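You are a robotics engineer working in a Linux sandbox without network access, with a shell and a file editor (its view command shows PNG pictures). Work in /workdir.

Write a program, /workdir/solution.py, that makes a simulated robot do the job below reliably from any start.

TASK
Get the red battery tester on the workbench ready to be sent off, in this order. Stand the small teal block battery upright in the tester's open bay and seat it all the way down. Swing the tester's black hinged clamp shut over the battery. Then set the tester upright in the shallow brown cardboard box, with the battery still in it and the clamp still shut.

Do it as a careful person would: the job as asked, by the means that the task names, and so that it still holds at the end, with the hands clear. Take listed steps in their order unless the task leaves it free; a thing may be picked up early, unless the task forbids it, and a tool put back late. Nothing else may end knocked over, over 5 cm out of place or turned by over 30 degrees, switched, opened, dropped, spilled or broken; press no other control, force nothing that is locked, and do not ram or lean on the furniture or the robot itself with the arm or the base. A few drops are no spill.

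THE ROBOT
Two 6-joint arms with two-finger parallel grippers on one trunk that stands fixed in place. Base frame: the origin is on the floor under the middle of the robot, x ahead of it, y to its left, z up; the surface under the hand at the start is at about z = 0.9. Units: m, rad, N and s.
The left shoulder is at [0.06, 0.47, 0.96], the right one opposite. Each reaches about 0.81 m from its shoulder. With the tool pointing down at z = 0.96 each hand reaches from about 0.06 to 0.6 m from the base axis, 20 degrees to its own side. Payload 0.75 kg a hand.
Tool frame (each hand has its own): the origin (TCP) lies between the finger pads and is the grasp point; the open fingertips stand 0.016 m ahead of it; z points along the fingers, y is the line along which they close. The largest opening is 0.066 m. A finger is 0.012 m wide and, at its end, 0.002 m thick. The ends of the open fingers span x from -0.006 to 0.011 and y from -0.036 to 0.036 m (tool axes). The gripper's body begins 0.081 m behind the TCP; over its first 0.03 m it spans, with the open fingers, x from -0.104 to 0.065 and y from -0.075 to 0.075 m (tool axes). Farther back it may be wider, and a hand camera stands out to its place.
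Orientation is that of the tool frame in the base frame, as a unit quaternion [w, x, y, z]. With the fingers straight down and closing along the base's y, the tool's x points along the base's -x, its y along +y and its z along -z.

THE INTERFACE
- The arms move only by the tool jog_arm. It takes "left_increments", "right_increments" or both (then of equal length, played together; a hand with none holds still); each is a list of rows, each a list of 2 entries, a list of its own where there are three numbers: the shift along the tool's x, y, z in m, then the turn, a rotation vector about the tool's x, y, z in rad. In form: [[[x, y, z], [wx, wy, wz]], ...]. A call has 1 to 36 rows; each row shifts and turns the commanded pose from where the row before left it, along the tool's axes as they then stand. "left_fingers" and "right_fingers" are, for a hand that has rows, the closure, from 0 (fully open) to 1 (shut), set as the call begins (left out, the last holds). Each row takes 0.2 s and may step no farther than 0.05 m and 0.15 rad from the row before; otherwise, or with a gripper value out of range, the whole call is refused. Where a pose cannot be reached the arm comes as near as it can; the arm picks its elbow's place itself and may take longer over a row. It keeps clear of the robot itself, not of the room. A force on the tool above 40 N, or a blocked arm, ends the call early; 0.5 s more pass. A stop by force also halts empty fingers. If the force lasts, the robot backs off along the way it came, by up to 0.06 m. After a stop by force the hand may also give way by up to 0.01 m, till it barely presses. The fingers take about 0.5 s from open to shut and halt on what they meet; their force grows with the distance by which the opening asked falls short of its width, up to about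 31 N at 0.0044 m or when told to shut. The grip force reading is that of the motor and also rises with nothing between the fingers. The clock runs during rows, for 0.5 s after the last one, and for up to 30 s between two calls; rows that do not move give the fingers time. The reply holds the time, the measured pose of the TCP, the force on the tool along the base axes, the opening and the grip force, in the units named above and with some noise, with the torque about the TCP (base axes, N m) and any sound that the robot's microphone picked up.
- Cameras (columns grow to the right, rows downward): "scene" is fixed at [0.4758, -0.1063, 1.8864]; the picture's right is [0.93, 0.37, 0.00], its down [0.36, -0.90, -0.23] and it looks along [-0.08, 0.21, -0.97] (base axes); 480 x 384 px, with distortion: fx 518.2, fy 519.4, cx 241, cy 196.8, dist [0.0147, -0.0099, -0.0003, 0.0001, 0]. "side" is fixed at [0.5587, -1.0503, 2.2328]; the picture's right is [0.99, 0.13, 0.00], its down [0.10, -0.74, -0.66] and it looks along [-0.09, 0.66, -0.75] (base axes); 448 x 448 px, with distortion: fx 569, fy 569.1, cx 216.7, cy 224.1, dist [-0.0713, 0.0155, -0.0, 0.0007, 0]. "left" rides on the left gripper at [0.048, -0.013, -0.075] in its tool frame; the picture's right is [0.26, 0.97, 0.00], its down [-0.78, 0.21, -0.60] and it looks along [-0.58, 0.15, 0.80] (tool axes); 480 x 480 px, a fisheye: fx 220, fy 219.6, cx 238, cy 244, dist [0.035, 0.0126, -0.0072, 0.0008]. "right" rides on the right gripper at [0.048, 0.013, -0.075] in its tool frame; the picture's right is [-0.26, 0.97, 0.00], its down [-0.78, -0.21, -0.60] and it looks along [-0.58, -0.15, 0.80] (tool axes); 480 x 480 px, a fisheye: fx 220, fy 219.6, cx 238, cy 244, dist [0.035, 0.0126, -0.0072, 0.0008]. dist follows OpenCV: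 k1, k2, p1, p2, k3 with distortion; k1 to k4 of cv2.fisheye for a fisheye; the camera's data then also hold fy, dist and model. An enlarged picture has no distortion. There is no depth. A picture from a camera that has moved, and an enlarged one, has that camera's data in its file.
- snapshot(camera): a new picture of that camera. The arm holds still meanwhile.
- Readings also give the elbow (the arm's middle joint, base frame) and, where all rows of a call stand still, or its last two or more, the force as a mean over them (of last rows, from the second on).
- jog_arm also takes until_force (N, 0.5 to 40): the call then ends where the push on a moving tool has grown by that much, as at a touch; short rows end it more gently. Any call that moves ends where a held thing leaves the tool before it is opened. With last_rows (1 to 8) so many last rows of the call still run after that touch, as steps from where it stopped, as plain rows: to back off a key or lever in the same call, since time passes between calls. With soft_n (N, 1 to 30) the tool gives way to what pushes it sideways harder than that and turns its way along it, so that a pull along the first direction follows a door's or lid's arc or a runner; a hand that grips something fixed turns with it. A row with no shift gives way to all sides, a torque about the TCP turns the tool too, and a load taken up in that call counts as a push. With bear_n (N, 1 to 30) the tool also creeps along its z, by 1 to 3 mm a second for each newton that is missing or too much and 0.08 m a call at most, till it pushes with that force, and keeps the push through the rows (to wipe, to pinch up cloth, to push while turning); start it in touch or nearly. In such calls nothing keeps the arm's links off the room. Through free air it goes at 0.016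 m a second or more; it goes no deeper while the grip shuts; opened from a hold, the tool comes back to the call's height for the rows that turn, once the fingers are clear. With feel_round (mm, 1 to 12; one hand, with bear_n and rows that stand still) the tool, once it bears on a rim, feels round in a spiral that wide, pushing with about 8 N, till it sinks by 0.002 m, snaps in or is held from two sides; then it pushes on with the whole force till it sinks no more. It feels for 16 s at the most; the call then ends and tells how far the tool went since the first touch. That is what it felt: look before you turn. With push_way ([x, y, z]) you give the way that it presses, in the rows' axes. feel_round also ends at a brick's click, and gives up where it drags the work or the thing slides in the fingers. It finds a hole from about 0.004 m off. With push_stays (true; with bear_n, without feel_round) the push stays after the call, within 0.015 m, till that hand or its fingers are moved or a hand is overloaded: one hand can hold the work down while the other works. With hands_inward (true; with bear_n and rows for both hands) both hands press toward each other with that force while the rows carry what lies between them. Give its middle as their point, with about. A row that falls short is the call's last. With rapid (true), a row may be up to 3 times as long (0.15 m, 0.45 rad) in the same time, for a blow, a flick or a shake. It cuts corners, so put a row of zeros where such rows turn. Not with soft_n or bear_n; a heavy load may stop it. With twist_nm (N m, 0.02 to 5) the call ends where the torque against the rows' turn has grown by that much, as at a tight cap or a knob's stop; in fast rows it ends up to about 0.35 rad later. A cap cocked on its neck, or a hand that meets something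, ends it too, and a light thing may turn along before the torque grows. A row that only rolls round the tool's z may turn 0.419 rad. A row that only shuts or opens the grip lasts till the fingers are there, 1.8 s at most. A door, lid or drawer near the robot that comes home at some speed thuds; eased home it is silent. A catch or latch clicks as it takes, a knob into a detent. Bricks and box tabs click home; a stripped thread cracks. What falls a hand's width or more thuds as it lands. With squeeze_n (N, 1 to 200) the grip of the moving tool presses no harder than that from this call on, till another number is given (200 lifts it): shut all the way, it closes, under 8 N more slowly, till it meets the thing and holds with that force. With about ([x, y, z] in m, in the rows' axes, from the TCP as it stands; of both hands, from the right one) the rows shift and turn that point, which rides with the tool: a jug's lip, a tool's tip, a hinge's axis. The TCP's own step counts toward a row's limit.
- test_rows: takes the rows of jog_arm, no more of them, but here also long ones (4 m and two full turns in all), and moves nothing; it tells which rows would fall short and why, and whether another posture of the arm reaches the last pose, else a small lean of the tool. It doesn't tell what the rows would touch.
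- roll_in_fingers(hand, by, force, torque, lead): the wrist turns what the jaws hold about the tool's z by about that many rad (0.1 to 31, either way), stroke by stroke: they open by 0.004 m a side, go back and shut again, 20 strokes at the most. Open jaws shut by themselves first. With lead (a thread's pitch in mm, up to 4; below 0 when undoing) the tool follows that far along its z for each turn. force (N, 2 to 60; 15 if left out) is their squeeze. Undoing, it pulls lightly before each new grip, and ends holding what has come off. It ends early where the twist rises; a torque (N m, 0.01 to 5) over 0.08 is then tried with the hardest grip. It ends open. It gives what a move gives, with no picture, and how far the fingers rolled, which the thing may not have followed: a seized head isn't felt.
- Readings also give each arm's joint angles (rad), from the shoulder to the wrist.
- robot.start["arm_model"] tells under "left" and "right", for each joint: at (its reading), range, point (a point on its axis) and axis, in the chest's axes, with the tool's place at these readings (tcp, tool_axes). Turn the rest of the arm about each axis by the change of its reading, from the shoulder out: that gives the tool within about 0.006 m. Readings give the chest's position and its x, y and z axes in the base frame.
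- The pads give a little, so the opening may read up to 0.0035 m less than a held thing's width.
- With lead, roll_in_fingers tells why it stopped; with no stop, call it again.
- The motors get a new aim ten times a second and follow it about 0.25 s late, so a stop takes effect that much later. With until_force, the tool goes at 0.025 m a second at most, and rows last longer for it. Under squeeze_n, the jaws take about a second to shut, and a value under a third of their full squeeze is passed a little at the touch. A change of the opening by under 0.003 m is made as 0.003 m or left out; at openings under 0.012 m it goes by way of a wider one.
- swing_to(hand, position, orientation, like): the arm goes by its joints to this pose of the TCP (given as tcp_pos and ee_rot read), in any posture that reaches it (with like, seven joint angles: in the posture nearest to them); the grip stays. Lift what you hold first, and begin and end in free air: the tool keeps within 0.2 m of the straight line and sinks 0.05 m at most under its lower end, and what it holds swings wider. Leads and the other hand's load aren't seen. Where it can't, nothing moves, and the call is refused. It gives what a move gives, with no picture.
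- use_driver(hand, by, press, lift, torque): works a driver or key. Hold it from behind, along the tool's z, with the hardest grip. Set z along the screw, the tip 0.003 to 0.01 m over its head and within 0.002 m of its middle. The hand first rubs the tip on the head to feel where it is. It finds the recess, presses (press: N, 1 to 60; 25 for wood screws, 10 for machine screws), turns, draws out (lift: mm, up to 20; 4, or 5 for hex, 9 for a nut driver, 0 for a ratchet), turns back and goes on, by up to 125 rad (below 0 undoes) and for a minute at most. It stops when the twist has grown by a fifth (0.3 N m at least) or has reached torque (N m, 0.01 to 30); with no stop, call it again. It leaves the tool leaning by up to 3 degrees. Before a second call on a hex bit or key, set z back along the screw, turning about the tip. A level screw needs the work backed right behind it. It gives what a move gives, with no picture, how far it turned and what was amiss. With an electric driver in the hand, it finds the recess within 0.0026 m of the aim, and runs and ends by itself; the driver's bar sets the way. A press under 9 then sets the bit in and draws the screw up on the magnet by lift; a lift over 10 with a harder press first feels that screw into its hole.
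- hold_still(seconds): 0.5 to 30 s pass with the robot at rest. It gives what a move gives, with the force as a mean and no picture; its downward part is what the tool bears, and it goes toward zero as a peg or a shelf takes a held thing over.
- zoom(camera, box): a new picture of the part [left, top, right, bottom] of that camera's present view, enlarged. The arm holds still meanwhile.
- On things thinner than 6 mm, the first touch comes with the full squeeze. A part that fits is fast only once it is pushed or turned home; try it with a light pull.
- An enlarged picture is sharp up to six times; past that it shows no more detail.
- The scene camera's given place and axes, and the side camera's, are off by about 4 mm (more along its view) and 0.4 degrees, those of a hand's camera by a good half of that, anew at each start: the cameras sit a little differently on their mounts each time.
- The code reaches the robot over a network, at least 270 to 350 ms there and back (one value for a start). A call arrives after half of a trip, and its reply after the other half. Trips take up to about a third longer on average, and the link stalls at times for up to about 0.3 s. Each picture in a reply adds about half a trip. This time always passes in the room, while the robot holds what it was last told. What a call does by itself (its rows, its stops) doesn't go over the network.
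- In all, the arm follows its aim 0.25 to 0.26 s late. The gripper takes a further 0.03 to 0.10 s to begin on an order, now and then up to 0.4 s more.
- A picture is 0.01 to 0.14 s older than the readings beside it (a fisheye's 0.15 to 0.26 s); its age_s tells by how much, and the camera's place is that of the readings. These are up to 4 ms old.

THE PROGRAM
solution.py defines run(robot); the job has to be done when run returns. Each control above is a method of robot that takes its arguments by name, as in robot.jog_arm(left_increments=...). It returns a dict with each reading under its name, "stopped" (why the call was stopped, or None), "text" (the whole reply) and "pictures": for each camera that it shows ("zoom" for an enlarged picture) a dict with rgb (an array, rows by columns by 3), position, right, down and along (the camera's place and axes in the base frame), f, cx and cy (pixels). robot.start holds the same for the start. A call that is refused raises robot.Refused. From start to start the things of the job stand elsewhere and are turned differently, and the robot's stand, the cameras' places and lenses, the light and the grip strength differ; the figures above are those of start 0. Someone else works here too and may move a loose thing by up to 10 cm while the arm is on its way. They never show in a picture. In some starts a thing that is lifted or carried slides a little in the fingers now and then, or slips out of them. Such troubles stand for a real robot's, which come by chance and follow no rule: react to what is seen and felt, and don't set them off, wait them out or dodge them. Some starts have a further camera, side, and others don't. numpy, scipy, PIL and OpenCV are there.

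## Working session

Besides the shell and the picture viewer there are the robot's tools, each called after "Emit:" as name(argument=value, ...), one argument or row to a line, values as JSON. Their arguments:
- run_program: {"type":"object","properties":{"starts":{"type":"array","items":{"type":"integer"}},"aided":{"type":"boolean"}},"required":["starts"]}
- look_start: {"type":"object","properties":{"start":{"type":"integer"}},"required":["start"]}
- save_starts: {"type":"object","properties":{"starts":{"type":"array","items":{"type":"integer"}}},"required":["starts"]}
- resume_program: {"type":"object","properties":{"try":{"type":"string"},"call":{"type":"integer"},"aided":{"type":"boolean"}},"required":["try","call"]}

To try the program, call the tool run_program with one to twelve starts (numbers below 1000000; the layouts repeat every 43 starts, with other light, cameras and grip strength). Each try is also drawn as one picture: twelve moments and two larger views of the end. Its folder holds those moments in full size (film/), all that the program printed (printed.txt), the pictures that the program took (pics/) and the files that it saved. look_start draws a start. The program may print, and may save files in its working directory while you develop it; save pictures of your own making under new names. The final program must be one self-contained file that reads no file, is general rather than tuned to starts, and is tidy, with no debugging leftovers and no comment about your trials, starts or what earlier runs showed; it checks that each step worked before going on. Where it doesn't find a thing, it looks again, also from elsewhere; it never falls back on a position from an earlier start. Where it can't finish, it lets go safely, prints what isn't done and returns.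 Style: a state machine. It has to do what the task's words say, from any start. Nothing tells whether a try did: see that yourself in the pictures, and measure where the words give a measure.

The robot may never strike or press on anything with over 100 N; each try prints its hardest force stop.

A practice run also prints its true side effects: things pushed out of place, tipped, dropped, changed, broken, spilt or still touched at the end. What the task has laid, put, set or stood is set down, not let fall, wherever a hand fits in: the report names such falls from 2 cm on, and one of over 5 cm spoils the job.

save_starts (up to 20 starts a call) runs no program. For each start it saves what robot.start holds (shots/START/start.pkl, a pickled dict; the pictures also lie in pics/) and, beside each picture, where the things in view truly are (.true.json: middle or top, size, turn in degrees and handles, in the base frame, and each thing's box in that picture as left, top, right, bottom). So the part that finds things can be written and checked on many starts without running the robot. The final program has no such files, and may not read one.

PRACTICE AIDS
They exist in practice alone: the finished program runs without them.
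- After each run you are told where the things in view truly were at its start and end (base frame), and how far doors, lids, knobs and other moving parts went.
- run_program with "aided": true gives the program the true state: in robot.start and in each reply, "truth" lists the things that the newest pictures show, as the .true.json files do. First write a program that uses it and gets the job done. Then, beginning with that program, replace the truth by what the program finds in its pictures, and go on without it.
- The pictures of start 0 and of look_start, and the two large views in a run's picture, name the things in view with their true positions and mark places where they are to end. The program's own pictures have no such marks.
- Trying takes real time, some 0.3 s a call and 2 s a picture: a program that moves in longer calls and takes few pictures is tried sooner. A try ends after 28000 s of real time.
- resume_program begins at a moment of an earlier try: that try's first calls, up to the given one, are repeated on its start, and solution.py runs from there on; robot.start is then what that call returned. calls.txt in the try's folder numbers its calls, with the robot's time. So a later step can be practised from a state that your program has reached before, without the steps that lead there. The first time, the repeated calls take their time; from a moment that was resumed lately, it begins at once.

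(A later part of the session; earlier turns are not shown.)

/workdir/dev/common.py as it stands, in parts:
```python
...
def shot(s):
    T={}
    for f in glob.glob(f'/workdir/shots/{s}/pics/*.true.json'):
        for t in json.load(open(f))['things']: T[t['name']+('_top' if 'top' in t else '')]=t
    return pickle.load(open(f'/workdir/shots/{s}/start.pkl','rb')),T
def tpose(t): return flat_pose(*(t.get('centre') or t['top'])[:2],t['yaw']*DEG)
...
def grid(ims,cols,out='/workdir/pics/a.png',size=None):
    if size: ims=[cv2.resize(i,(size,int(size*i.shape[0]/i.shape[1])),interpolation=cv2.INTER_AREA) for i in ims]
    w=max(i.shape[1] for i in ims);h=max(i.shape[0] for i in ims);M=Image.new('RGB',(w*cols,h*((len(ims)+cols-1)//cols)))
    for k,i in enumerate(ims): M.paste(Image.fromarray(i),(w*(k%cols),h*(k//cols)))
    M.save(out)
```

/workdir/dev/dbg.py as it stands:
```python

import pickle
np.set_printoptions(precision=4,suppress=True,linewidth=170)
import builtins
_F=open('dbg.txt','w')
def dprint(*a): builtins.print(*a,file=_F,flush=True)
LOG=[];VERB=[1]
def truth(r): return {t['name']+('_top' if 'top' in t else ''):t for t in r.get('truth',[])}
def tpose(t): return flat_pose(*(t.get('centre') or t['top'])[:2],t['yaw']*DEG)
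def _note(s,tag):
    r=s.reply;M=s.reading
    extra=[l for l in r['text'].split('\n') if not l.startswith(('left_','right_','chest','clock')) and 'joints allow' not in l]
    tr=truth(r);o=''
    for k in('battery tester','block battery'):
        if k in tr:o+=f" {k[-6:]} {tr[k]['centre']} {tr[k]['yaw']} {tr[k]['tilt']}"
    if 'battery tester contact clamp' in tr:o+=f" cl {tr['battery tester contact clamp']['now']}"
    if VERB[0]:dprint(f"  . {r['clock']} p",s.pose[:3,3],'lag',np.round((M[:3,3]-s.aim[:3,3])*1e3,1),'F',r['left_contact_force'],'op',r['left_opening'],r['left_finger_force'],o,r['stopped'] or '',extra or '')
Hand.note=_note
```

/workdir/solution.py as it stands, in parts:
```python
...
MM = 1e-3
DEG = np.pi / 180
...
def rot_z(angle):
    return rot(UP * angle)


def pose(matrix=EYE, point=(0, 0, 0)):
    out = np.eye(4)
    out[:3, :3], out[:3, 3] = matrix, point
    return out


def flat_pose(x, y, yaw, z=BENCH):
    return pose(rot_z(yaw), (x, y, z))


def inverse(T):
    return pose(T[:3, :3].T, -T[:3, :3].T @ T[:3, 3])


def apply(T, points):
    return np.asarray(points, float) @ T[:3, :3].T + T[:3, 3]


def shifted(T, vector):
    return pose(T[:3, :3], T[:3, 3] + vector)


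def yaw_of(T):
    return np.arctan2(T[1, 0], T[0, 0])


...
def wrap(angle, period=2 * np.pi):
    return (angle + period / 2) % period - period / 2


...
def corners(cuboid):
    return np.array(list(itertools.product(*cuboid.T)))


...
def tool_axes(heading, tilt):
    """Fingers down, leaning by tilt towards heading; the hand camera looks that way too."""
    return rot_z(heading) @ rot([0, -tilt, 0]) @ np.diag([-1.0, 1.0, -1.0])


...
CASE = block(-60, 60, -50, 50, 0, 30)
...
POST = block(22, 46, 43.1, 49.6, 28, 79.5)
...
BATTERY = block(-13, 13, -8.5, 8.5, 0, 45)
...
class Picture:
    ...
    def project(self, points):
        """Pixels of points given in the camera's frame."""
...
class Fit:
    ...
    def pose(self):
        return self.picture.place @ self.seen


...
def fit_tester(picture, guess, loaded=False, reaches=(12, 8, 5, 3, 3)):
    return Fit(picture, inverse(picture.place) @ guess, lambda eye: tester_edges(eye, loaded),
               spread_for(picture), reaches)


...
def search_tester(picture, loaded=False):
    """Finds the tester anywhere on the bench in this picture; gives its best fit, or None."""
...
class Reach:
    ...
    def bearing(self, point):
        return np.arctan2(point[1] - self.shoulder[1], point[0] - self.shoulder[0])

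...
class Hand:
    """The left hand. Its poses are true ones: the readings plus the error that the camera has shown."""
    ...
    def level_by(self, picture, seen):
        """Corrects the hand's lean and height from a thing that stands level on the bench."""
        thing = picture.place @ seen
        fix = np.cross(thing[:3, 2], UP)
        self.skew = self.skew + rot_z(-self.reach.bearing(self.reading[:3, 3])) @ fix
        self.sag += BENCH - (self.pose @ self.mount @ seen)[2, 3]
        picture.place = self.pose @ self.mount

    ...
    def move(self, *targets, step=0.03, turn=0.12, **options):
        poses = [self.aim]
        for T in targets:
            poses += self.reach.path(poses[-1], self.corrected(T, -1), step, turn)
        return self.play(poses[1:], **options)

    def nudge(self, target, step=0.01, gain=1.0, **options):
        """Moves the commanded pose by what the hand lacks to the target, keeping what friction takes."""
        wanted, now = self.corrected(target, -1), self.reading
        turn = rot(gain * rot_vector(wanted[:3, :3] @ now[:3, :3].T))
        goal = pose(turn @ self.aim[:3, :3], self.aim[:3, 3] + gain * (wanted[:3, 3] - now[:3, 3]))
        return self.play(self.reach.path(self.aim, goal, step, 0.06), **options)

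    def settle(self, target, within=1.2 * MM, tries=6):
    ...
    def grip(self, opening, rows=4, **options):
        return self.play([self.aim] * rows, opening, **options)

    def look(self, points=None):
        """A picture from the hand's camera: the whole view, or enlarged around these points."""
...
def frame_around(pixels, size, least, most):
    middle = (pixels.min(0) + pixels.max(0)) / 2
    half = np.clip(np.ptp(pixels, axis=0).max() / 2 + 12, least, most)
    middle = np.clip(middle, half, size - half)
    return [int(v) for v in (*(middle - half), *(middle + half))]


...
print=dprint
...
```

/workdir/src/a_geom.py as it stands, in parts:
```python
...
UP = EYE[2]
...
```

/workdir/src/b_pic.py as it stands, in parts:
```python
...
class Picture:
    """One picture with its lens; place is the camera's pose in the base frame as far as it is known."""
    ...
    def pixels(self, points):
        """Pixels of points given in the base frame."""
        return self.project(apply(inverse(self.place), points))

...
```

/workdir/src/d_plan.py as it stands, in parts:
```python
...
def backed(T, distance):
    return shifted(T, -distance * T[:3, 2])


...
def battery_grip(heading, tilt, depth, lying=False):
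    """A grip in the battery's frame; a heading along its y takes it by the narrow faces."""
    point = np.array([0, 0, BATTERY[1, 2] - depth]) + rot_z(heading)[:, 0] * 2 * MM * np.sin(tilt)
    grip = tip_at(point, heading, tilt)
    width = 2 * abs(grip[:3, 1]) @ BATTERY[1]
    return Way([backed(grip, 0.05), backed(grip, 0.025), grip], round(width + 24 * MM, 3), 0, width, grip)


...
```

View /workdir/start0/pics/000_scene.png

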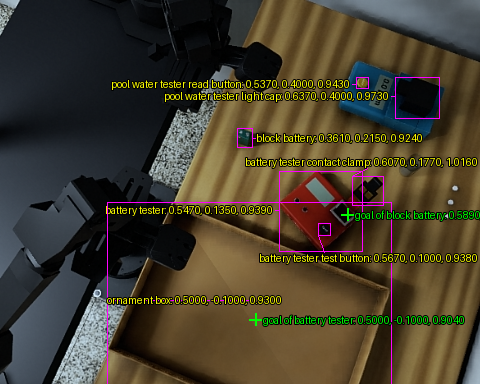

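```bash
cd /workdir; ls runs; ls runs/005_start0 runs/005_start0/pics | head -50; cat shots/0/pics/000_scene.true.json | head -c 3500; cat dev/e3.py
```

```text
004_start0
005_start0
005_start3
006_start0
007_start3
008_start5
008_start6
runs/005_start0:
calls.txt
film
film.png
log.pkl
pics
printed.txt
solution.py

runs/005_start0/pics:
000_left.json
000_left.png
000_right.json
000_right.png
000_scene.json
000_scene.png
000_side.json
000_side.png
001_zoom.json
001_zoom.png
002_zoom.json
002_zoom.png
009_left.json
009_left.png
010_zoom.json
010_zoom.png
014_left.json
014_left.png
015_zoom.json
015_zoom.png
018_left.json
018_left.png
019_zoom.json
019_zoom.png
024_left.json
024_left.png
025_zoom.json
025_zoom.png
028_left.json
028_left.png
030_zoom.json
030_zoom.png
033_left.json
033_left.png
034_zoom.json
034_zoom.png
038_left.json
038_left.png
039_zoom.json
039_zoom.png
{"time_s": 0.0, "things": [{"name": "block battery", "centre": [0.361, 0.215, 0.924], "size": [0.026, 0.017, 0.048], "yaw": -178.0, "tilt": 0, "foot_top_z": [0.9, 0.948], "box": [237, 128, 252, 147]}, {"name": "battery tester bay", "top": [0.589, 0.142, 0.93], "size": [0.024, 0.032], "yaw": -117.0}, {"name": "battery tester contact clamp", "centre": [0.607, 0.177, 1.016], "handles": [[0.611, 0.186, 1.033]], "moves": "turns", "axis": [-0.89, 0.46, 0.0], "pivot": [0.571, 0.182, 0.985], "now": 115.0, "shut_open": [0.0, 115.0], "box": [352, 176, 383, 205]}, {"name": "battery tester", "centre": [0.547, 0.135, 0.939], "size": [0.12, 0.1, 0.079], "yaw": -27.0, "tilt": 0, "foot_top_z": [0.9, 0.979], "box": [279, 171, 362, 251]}, {"name": "ornament box", "top": [0.5, -0.1, 0.904], "size": [0.414, 0.274], "yaw": -180.0}, {"name": "ornament box", "centre": [0.5, -0.1, 0.93], "size": [0.42, 0.28, 0.06], "yaw": -180.0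, "tilt": 0, "foot_top_z": [0.9, 0.96], "box": [107, 202, 391, 394]}, {"name": "battery tester test button", "centre": [0.567, 0.1, 0.938], "handles": [[0.567, 0.1, 0.942]], "moves": "slides", "axis": [0.0, 0.0, -1.0], "now": -0.0, "shut_open": [0.0, 0.004], "box": [318, 223, 330, 235]}, {"name": "pool water tester read button", "centre": [0.537, 0.4, 0.943], "handles": [[0.537, 0.4, 0.947]], "moves": "slides", "axis": [0.0, 0.0, -1.0], "now": -0.0, "shut_open": [0.0, 0.004], "box": [356, 77, 368, 88]}, {"name": "pool water tester light cap", "centre": [0.637, 0.4, 0.973], "handles": [[0.607, 0.4, 0.98]], "moves": "turns", "axis": [0.0, 1.0, 0.0], "pivot": [0.674, 0.4, 0.947], "now": -0.0, "shut_open": [0.0, 110.0], "box": [395, 77, 439, 118]}]}def sight(H,T):
    pic=H.look(apply(T,np.vstack([corners(CASE),corners(POST)])));F=fit_tester(pic,T)
    if F.share<.75:F=search_tester(pic)
    H.level_by(pic,F.seen);P=F.pose
    print('sight',round(F.share,2),F.count,P[:3,3],round(yaw_of(P)/DEG,1),'skew',H.skew/DEG,'sag',round(H.sag*1e3,1));return flat_pose(*P[:2,3],yaw_of(P))
def shots(robot,P):
    for c in('scene','side'):
        p=Picture(robot.start['pictures'][c]);robot.zoom(camera=c,box=frame_around(p.pixels(P+corners(block(-80,80,-80,80,0,80))),p.size,30,100))
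def run(robot):
    H=Hand(robot);T=tpose(truth(robot.start)['battery tester'])
    print(H.reach.joints(H.reading),robot.start['left_joint angles'])
    az=H.reach.bearing(T[:3,3]);u=rot_z(az)[:,0]
    H.move(pose(tool_axes(az,.25),T[:3,3]-u*.11+UP*.18));T=sight(H,T);T=sight(H,T)
    head=yaw_of(T)+np.pi/2
    if abs(wrap(head-az))>np.pi/2: head+=np.pi
    d=H.reach.distance(apply(T,SEAT));tilt=(0.45 if d>.55 else 0.0)
    R=tool_axes(head,tilt);tip=np.array([.003,0,.016])
    def at(p,R=R): return pose(R,apply(T,p)-R@tip)
    arc=lambda a,r=.05:HINGE+[0,-r*np.cos(a*DEG),r*np.sin(a*DEG)]
    Rc=tool_axes(az,0.5 if d>.55 else 0.1)
    H.move(shifted(H.pose,UP*0.0),at([.034,.02,.175],Rc),at([.034,.115,.17],Rc),opening=0.004)
    H.move(at([.034,.115,.125],Rc));H.settle(at([.034,.115,.125],Rc),3*MM)
    for a in(120,100,80,60,40,20,10,5):
        H.nudge(at(arc(a),Rc),step=.005)
    shots(robot,T[:3,3])
    H.move(at([.034,.01,.13],Rc));H.move(at([.034,.02,.11])@pose(EYE,[0,0,-.01]),opening=.066)
    G=at([.034,.018,.034]);H.move(G@pose(EYE,[0,0,-.04]));T=sight(H,T)
    G=at([.034,.018,.034]);H.settle(G@pose(EYE,[0,0,-.02]));T=sight(H,T);G=at([.034,.018,.034]);H.nudge(G);H.settle(G);T=sight(H,T)
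    print('tip in tester',apply(inverse(T)@H.pose,tip))
    H.grip(0,6);
    def inhand():
        pic=H.look(apply(H.pose@held,corners(CASE)));F=fit_tester(pic,H.pose@held);D=inverse(held)@inverse(H.pose)@F.pose
        print('inhand',round(F.share,2),F.count,D[:3,3]*1e3,rot_vector(D[:3,:3])/DEG)
    held=inverse(H.pose)@T;inhand()
    G=H.pose;H.move(shifted(G,UP*.03-u*.02),step=.005);inhand();H.move(shifted(G,UP*.06-u*.06),step=.01);inhand();shots(robot,(H.pose@held)[:3,3])
    H.grip(None,20);inhand()
    H.move(shifted(G,UP*.01),step=.01);H.move(shifted(G,-UP*.005),step=.003);H.grip(.066)
```

```bash
cd /workdir; cat > dev/v4.py <<'EOF'
from common import *
ims=[]
for s in range(0,43,1):
    st,T=shot(s);B=tpose(T['block battery'])
    for c in('left','scene'):
        p=Picture(st['pictures'][c]);u=p.pixels(B[:3,3]+UP*.024)
        h=30 if c=='left' else 16
        M=np.array([[40/h,0,40-u[0]*40/h],[0,40/h,40-u[1]*40/h]])
        im=cv2.warpAffine(p.rgb,M,(80,80),flags=cv2.INTER_CUBIC);im=np.clip(im,0,255).astype(np.uint8)
        if c=='left':cv2.putText(im,str(s),(1,10),0,.35,(255,255,255))
        ims.append(im)
grid(ims,12)
EOF
cd dev; python3 v4.py
```

```text
(no output)
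```

View /workdir/pics/a.png

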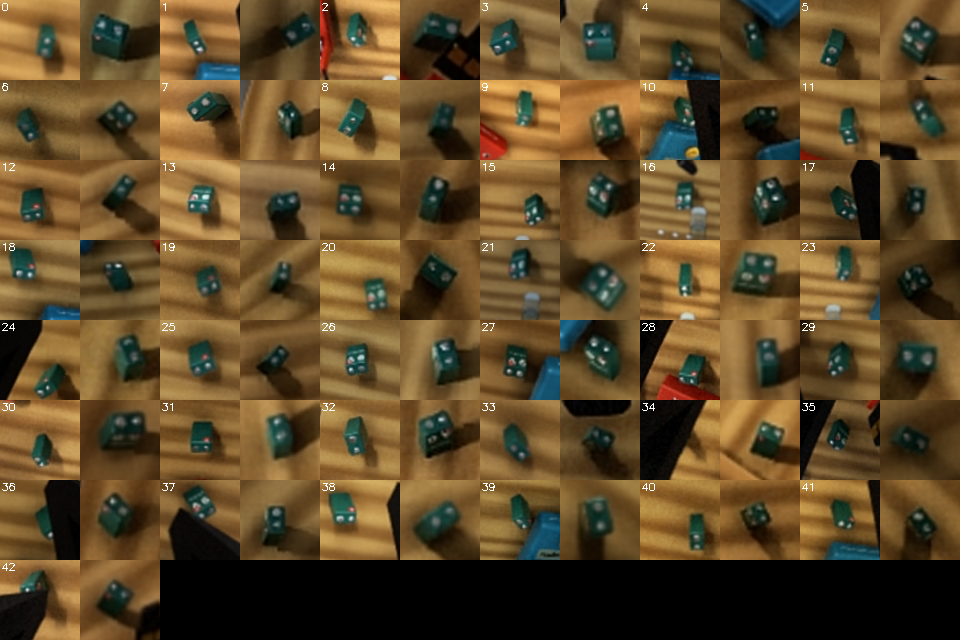

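```bash
cd /workdir; cat > dev/e5.py <<'EOF'
def run(robot):
    H=Hand(robot);tr=truth(robot.start);T=tpose(tr['battery tester']);B=tpose(tr['block battery'])
    def keep(tag,pts):
        if pts is None: d=robot.snapshot(camera='left');k='left'
        else:
            at=H.lens.project(apply(inverse(H.pose@H.mount),pts));d=robot.zoom(camera='left',box=frame_around(at,H.lens.size,45,150));k='zoom'
        LOG.append(dict(tag=tag,pic=d['pictures'][k],place=H.pose@H.mount,mount=H.mount,opening=H.opening,pose=H.pose,truth=d.get('truth')))
    az=H.reach.bearing(T[:3,3]);u=rot_z(az)[:,0]
    H.move(pose(tool_axes(az,.25),T[:3,3]-u*.1+UP*.19));T=sight(H,T);T=sight(H,T)
    keep('tester',apply(T,corners(CASE)));keep('all',None)
    az=H.reach.bearing(B[:3,3]);u=rot_z(az)[:,0]
    H.move(pose(tool_axes(az,.2),B[:3,3]-u*.03+UP*.17));keep('bat far',apply(B,corners(BATTERY)))
    head=yaw_of(B)+np.pi/2
    if abs(wrap(head-az))>np.pi/2: head+=np.pi
    W=battery_grip(head-yaw_of(B),20*DEG,18*MM)
    H.move(B@backed(W.grip,.08));keep('bat 80',apply(B,corners(BATTERY)))
    H.move(B@backed(W.grip,.04));H.settle(B@backed(W.grip,.04));keep('bat 40',apply(B,corners(BATTERY)))
    H.nudge(B@backed(W.grip,.0));H.settle(B@W.grip);keep('bat 0',apply(B,corners(BATTERY)))
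    H.grip(0,6);keep('bat grip',apply(B,corners(BATTERY)));G=inverse(H.pose)@B
    H.move(shifted(H.pose,UP*.08));keep('bat held',apply(H.pose@G,corners(BATTERY)));keep('all held',None)
    H.move(B@shifted(W.grip,UP*.002),step=.01);H.grip(.066);H.move(B@backed(W.grip,.08))
    pickle.dump(LOG,open('log.pkl','wb'))
EOF
cat > dev/sight.py <<'EOF'
def sight(H,T):
    pic=H.look(apply(T,np.vstack([corners(CASE),corners(POST)])));F=fit_tester(pic,T)
    if F.share<.75:F=search_tester(pic)
    H.level_by(pic,F.seen);P=F.pose
    print('sight',round(F.share,2),F.count,P[:3,3],round(yaw_of(P)/DEG,1),'skew',H.skew/DEG,'sag',round(H.sag*1e3,1));return flat_pose(*P[:2,3],yaw_of(P))
EOF
cat src/[a-d]_*.py dev/dbg.py dev/sight.py dev/e5.py > solution.py
```

```text
(no output)
```

Emit:
run_program(
  starts=[3,14,21],
  aided=true,
)

```text
start 3: the program ran to its end; ended at 34 s after 29 calls; force stops 0; side effects: none; picture: runs/009_start3/film.png
truly, at the start (base frame, m): block battery middle [0.39, 0.203, 0.924], turned 133.0 degrees; battery tester bay top [0.554, 0.16, 0.93], turned -174.0 degrees; battery tester contact clamp middle [0.594, 0.164, 1.016], turned to 115.0 degrees (shut 0.0, open 115.0); battery tester middle [0.526, 0.191, 0.939], turned -84.0 degrees; ornament box top [0.5, -0.05, 0.904], turned -180.0 degrees; empty can middle [0.4, -0.45, 0.961], turned -90.0 degrees; battery tester test button middle [0.508, 0.155, 0.938], slid to -0.0 (shut 0.0, open 0.004); pool water tester read button middle [0.537, 0.45, 0.943], slid to -0.0 (shut 0.0, open 0.004); ornament box middle [0.5, -0.05, 0.93], turned -180.0 degrees
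truly, at the end (base frame, m): block battery middle [0.39, 0.202, 0.924], turned 135.0 degrees; battery tester bay top [0.554, 0.16, 0.93], turned -174.0 degrees; battery tester contact clamp middle [0.594, 0.164, 1.016], turned to 115.0 degrees (shut 0.0, open 115.0); battery tester middle [0.526, 0.191, 0.939], turned -84.0 degrees; ornament box top [0.5, -0.05, 0.904], turned -180.0 degrees; battery tester test button middle [0.508, 0.155, 0.938], slid to -0.0 (shut 0.0, open 0.004); empty can middle [0.4, -0.45, 0.961], turned -90.0 degrees; ornament box middle [0.5, -0.05, 0.93], turned -180.0 degrees; pool water tester read button middle [0.537, 0.45, 0.943], slid to -0.0 (shut 0.0, open 0.004); battery drawer middle [0.497, 0.35, 0.742], slid to 0.0 (shut 0.0, open 0.4); test vial middle [0.68, 0.33, 0.931], turned -180.0 degrees; pool water tester middle [0.6, 0.45, 0.922], turned -90.0 degrees; pool water tester light cap middle [0.637, 0.45, 0.973], turned to -0.0 degrees (shut 0.0, open 110.0); pool test drawer middle [0.497, -0.15, 0.742], slid to 0.0 (shut 0.0, open 0.4)
truly, parts that move: battery tester contact clamp turns from 0 (shut) to 115 (open) degrees: 115 at the start, 115 to 115 on the way, 115 at the end; battery tester test button slides from 0 (shut) to 4 (open) mm: -0 at the start, -0 to -0 on the way, -0 at the end; pool water tester read button slides from 0 (shut) to 4 (open) mm: -0 at the start, -0 to -0 on the way, -0 at the end; pool water tester light cap turns from 0 (shut) to 110 (open) degrees: -0 at the start, -0 to -0 on the way, -0 at the end; battery drawer slides from 0 (shut) to 400 (open) mm: 0 at the start, 0 to 0 on the way, 0 at the end; pool test drawer slides from 0 (shut) to 400 (open) mm: 0 at the start, 0 to 0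 on the way, 0 at the end
sight 0.92 337 [0.5223 0.183  0.9   ] -86.8 skew [-0.0166  1.2858  0.    ] sag -1.2
sight 0.91 334 [0.5223 0.183  0.9   ] -86.8 skew [0.0017 1.3307 0.    ] sag -1.3

start 14: the program ran to its end; ended at 27 s after 23 calls; force stops 0; side effects: none; picture: runs/009_start14/film.png
truly, at the start (base frame, m): block battery middle [0.416, 0.291, 0.924], turned -84.0 degrees; battery tester bay top [0.605, 0.266, 0.93], turned -69.0 degrees; battery tester contact clamp middle [0.591, 0.304, 1.016], turned to 115.0 degrees (shut 0.0, open 115.0); battery tester middle [0.582, 0.231, 0.939], turned 21.0 degrees; ornament box top [0.49, -0.024, 0.904], turned -4.0 degrees; empty can middle [0.45, -0.45, 0.961], turned -90.0 degrees; battery tester test button middle [0.622, 0.222, 0.938], slid to -0.0 (shut 0.0, open 0.004); pool water tester read button middle [0.587, 0.45, 0.943], slid to -0.0 (shut 0.0, open 0.004); ornament box middle [0.49, -0.024, 0.93], turned -4.0 degrees; pool water tester middle [0.65, 0.45, 0.922], turned -90.0 degrees; pool water tester light cap middle [0.687, 0.45, 0.973], turned to -0.0 degrees (shut 0.0, open 110.0)
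truly, at the end (base frame, m): block battery middle [0.417, 0.292, 0.924], turned -85.0 degrees; battery tester bay top [0.605, 0.266, 0.93], turned -69.0 degrees; battery tester contact clamp middle [0.591, 0.304, 1.016], turned to 115.0 degrees (shut 0.0, open 115.0); battery tester middle [0.582, 0.231, 0.939], turned 21.0 degrees; ornament box top [0.49, -0.024, 0.904], turned -4.0 degrees; empty can middle [0.45, -0.45, 0.961], turned -90.0 degrees; battery tester test button middle [0.622, 0.222, 0.938], slid to -0.0 (shut 0.0, open 0.004); pool water tester read button middle [0.587, 0.45, 0.943], slid to -0.0 (shut 0.0, open 0.004); pool water tester middle [0.65, 0.45, 0.922], turned -90.0 degrees; pool water tester light cap middle [0.687, 0.45, 0.973], turned to -0.0 degrees (shut 0.0, open 110.0); ornament box middle [0.49, -0.024, 0.93], turned -4.0 degrees; test vial middle [0.73, 0.33, 0.931], turned -180.0 degrees
truly, parts that move: battery tester contact clamp turns from 0 (shut) to 115 (open) degrees: 115 at the start, 115 to 115 on the way, 115 at the end; battery tester test button slides from 0 (shut) to 4 (open) mm: -0 at the start, -0 to -0 on the way, -0 at the end; pool water tester read button slides from 0 (shut) to 4 (open) mm: -0 at the start, -0 to -0 on the way, -0 at the end; pool water tester light cap turns from 0 (shut) to 110 (open) degrees: -0 at the start, -0 to -0 on the way, -0 at the end; battery drawer slides from 0 (shut) to 400 (open) mm: 0 at the start, 0 to 0 on the way, 0 at the end
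sight 0.94 307 [0.5822 0.2294 0.9   ] 20.0 skew [0.972  1.5674 0.    ] sag -2.8
sight 0.94 305 [0.5821 0.2294 0.9   ] 20.0 skew [0.9711 1.5441 0.    ] sag -2.7

start 21: the program ran to its end; ended at 32 s after 28 calls; force stops 0; side effects: none; picture: runs/009_start21/film.png
truly, at the start (base frame, m): block battery middle [0.576, 0.254, 0.924], turned -59.0 degrees; battery tester bay top [0.426, 0.145, 0.93], turned 63.0 degrees; battery tester contact clamp middle [0.408, 0.109, 1.016], turned to 115.0 degrees (shut 0.0, open 115.0); battery tester middle [0.468, 0.152, 0.939], turned 153.0 degrees; ornament box top [0.5, -0.1, 0.904], turned -180.0 degrees; empty can middle [0.4, -0.5, 0.961], turned -90.0 degrees; battery tester test button middle [0.448, 0.187, 0.938], slid to -0.0 (shut 0.0, open 0.004); pool water tester read button middle [0.537, 0.4, 0.943], slid to -0.0 (shut 0.0, open 0.004); pool water tester middle [0.6, 0.4, 0.922], turned -90.0 degrees; pool water tester light cap middle [0.637, 0.4, 0.973], turned to -0.0 degrees (shut 0.0, open 110.0); test vial middle [0.68, 0.28, 0.931], turned -180.0 degrees; battery drawer middle [0.497, 0.3, 0.742], slid to 0.0 (shut 0.0, open 0.4)
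truly, at the end (base frame, m): block battery middle [0.578, 0.247, 0.924], turned -63.0 degrees; battery tester bay top [0.426, 0.145, 0.93], turned 63.0 degrees; battery tester contact clamp middle [0.408, 0.109, 1.016], turned to 115.0 degrees (shut 0.0, open 115.0); battery tester middle [0.468, 0.152, 0.939], turned 153.0 degrees; ornament box top [0.5, -0.1, 0.904], turned -180.0 degrees; battery tester test button middle [0.448, 0.187, 0.938], slid to -0.0 (shut 0.0, open 0.004); test vial middle [0.68, 0.28, 0.931], turned -180.0 degrees; pool water tester read button middle [0.537, 0.4, 0.943], slid to -0.0 (shut 0.0, open 0.004); pool water tester light cap middle [0.637, 0.4, 0.973], turned to -0.0 degrees (shut 0.0, open 110.0); pool water tester middle [0.6, 0.4, 0.922], turned -90.0 degrees; empty can middle [0.4, -0.5, 0.961], turned -90.0 degrees; battery drawer middle [0.497, 0.3, 0.742], slid to 0.0 (shut 0.0, open 0.4); ornament box middle [0.5, -0.1, 0.93], turned -180.0 degrees
truly, parts that move: battery tester contact clamp turns from 0 (shut) to 115 (open) degrees: 115 at the start, 115 to 115 on the way, 115 at the end; battery tester test button slides from 0 (shut) to 4 (open) mm: -0 at the start, -0 to -0 on the way, -0 at the end; pool water tester read button slides from 0 (shut) to 4 (open) mm: -0 at the start, -0 to -0 on the way, -0 at the end; pool water tester light cap turns from 0 (shut) to 110 (open) degrees: -0 at the start, -0 to -0 on the way, -0 at the end; battery drawer slides from 0 (shut) to 400 (open) mm: 0 at the start, 0 to 0 on the way, 0 at the end
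sight 0.94 340 [0.4691 0.1574 0.9   ] 155.5 skew [ 5.2978 -0.8497  0.    ] sag 5.4
sight 0.91 328 [0.4691 0.1579 0.9   ] 155.5 skew [ 5.3862 -0.8491  0.    ] sag 5.0
```

```bash
cd /workdir/dev; cat > v5.py <<'EOF'
from common import *
ims=[]
for s in sys.argv[1:]:
    L=pickle.load(open(f'../runs/009_start{s}/log.pkl','rb'))
    for l in L:
        im=np.array(l['pic']['rgb']).copy();cv2.putText(im,l['tag']+str(im.shape),(3,24),0,.8,(255,255,255));ims.append(im)
grid(ims,5,size=390)
EOF
python3 v5.py 21; cat ../runs/009_start21/dbg.txt
```

```text
  . 1.9 p [0.3872 0.2163 1.0944] lag [-1.9  2.8  4.4] F [-1.6, 2.1, 4.0] op 0.066 0.0  tester [0.468, 0.152, 0.939] 153.0 0 attery [0.576, 0.254, 0.924] -59.0 0 cl 115.0  
  . 6.4 p [0.5476 0.2663 1.0705] lag [-0.7  0.7  0.5] F [-22.3, 8.2, -11.3] op 0.066 0.0  tester [0.468, 0.152, 0.939] 153.0 0 attery [0.576, 0.254, 0.924] -59.0 0 cl 115.0  
  . 9.5 p [0.5506 0.239  1.0234] lag [-0.3  0.1  5.1] F [4.0, -1.5, 6.8] op 0.066 0.1  tester [0.468, 0.152, 0.939] 153.0 0 attery [0.576, 0.254, 0.924] -59.0 0 cl 115.0  
  . 11.2 p [0.5621 0.2433 0.986 ] lag [-0.5 -2.6  5.3] F [2.5, -1.7, 6.4] op 0.066 0.1  tester [0.468, 0.152, 0.939] 153.0 0 attery [0.576, 0.254, 0.924] -59.0 0 cl 115.0  
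  . 12.3 p [0.5625 0.2455 0.9805] lag [-0.5 -2.6  4.1] F [4.2, -2.7, 6.0] op 0.066 0.1  tester [0.468, 0.152, 0.939] 153.0 0 attery [0.576, 0.254, 0.924] -59.0 0 cl 115.0  
  . 14.4 p [0.5742 0.253  0.9448] lag [-0.6 -2.5  5.8] F [3.1, -2.5, 6.2] op 0.066 0.0  tester [0.468, 0.152, 0.939] 153.0 0 attery [0.576, 0.254, 0.924] -59.0 0 cl 115.0  
  . 15.5 p [0.5737 0.2539 0.9393] lag [-1.2 -1.6  1.6] F [-21.2, 10.5, -4.4] op 0.066 0.1  tester [0.468, 0.152, 0.939] 153.0 0 attery [0.576, 0.254, 0.924] -59.0 0 cl 115.0  
  . 16.5 p [0.574  0.2537 0.9406] lag [-1.4 -1.1 -0.1] F [-19.7, 10.0, -4.5] op 0.066 0.0  tester [0.468, 0.152, 0.939] 153.0 0 attery [0.576, 0.254, 0.924] -59.0 0 cl 115.0  
  . 17.6 p [0.5744 0.2535 0.9408] lag [-1.2 -0.7 -1.9] F [0.2, -0.4, 2.9] op 0.066 0.0  tester [0.468, 0.152, 0.939] 153.0 0 attery [0.576, 0.254, 0.924] -59.0 0 cl 115.0  
  . 18.8 p [0.5747 0.252  0.9404] lag [-0.8 -1.8 -4.1] F [3.9, -1.4, 2.3] op 0.066 0.1  tester [0.468, 0.152, 0.939] 153.0 0 attery [0.576, 0.254, 0.924] -59.0 0 cl 115.0  
  . 19.8 p [0.5752 0.253  0.9407] lag [-0.  -1.6 -6. ] F [-4.6, 2.2, -2.5] op 0.066 0.0  tester [0.468, 0.152, 0.939] 153.0 0 attery [0.576, 0.254, 0.924] -59.0 0 cl 115.0  
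  . 20.9 p [0.5744 0.2536 0.9407] lag [-0.1 -1.  -7.9] F [-2.1, 1.4, -3.2] op 0.066 0.1  tester [0.468, 0.152, 0.939] 153.0 0 attery [0.576, 0.254, 0.924] -59.0 0 cl 115.0  
  . 23.6 p [0.574  0.2542 0.941 ] lag [-0.5 -0.4 -7.6] F [0.2, 0.1, -0.6] op 0.0248 32.6  tester [0.468, 0.152, 0.939] 153.0 0 attery [0.578, 0.25, 0.924] -62.0 0 cl 115.0  
  . 25.5 p [0.5746 0.2545 1.021 ] lag [0.6 0.3 0. ] F [-22.2, 11.5, -9.3] op 0.0248 32.1  tester [0.468, 0.152, 0.939] 153.0 0 attery [0.578, 0.251, 1.004] -60.0 0 cl 115.0  
  . 28.9 p [0.5746 0.2522 0.9438] lag [ 0.3 -0.8 -1.3] F [7.7, -4.9, 4.9] op 0.0248 33.3  tester [0.468, 0.152, 0.939] 153.0 0 attery [0.578, 0.248, 0.927] -62.0 0 cl 115.0  
  . 30.7 p [0.5745 0.2523 0.9433] lag [ 0.2 -0.7 -1.8] F [-1.3, -0.7, 0.2] op 0.0657 0.0  tester [0.468, 0.152, 0.939] 153.0 0 attery [0.578, 0.247, 0.924] -63.0 0 cl 115.0  
  . 32.2 p [0.5537 0.2395 0.9947] lag [  2.8   0.6 -23.6] F [1.5, -0.8, -8.4] op 0.0657 0.0  tester [0.468, 0.152, 0.939] 153.0 0 attery [0.578, 0.247, 0.924] -63.0 0 cl 115.0  
```

View /workdir/pics/a.png

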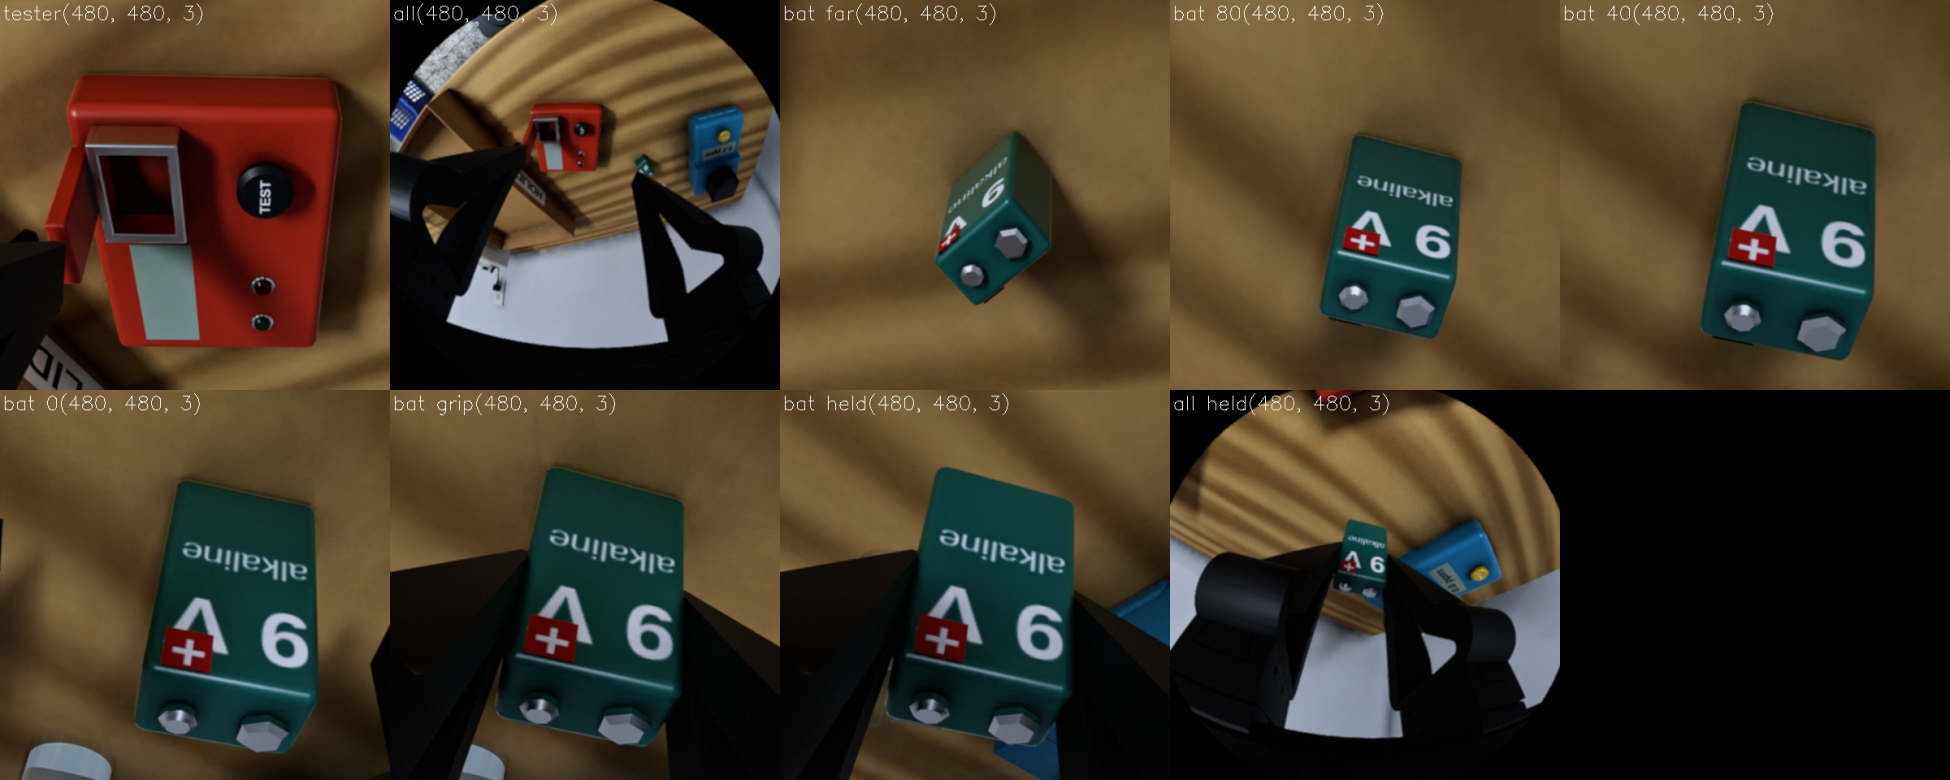

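```bash
cd /workdir/dev; cat > v6.py <<'EOF'
from common import *
ims=[]
for s in map(int,sys.argv[1:]):
    st,T=shot(s)
    for c in('scene','side','left'):
        ims.append(np.array(st['pictures'][c]['rgb']))
grid(ims,6,size=330)
EOF
python3 v6.py 1 5 9 12 20 25 33 38
```

```text
(no output)
```

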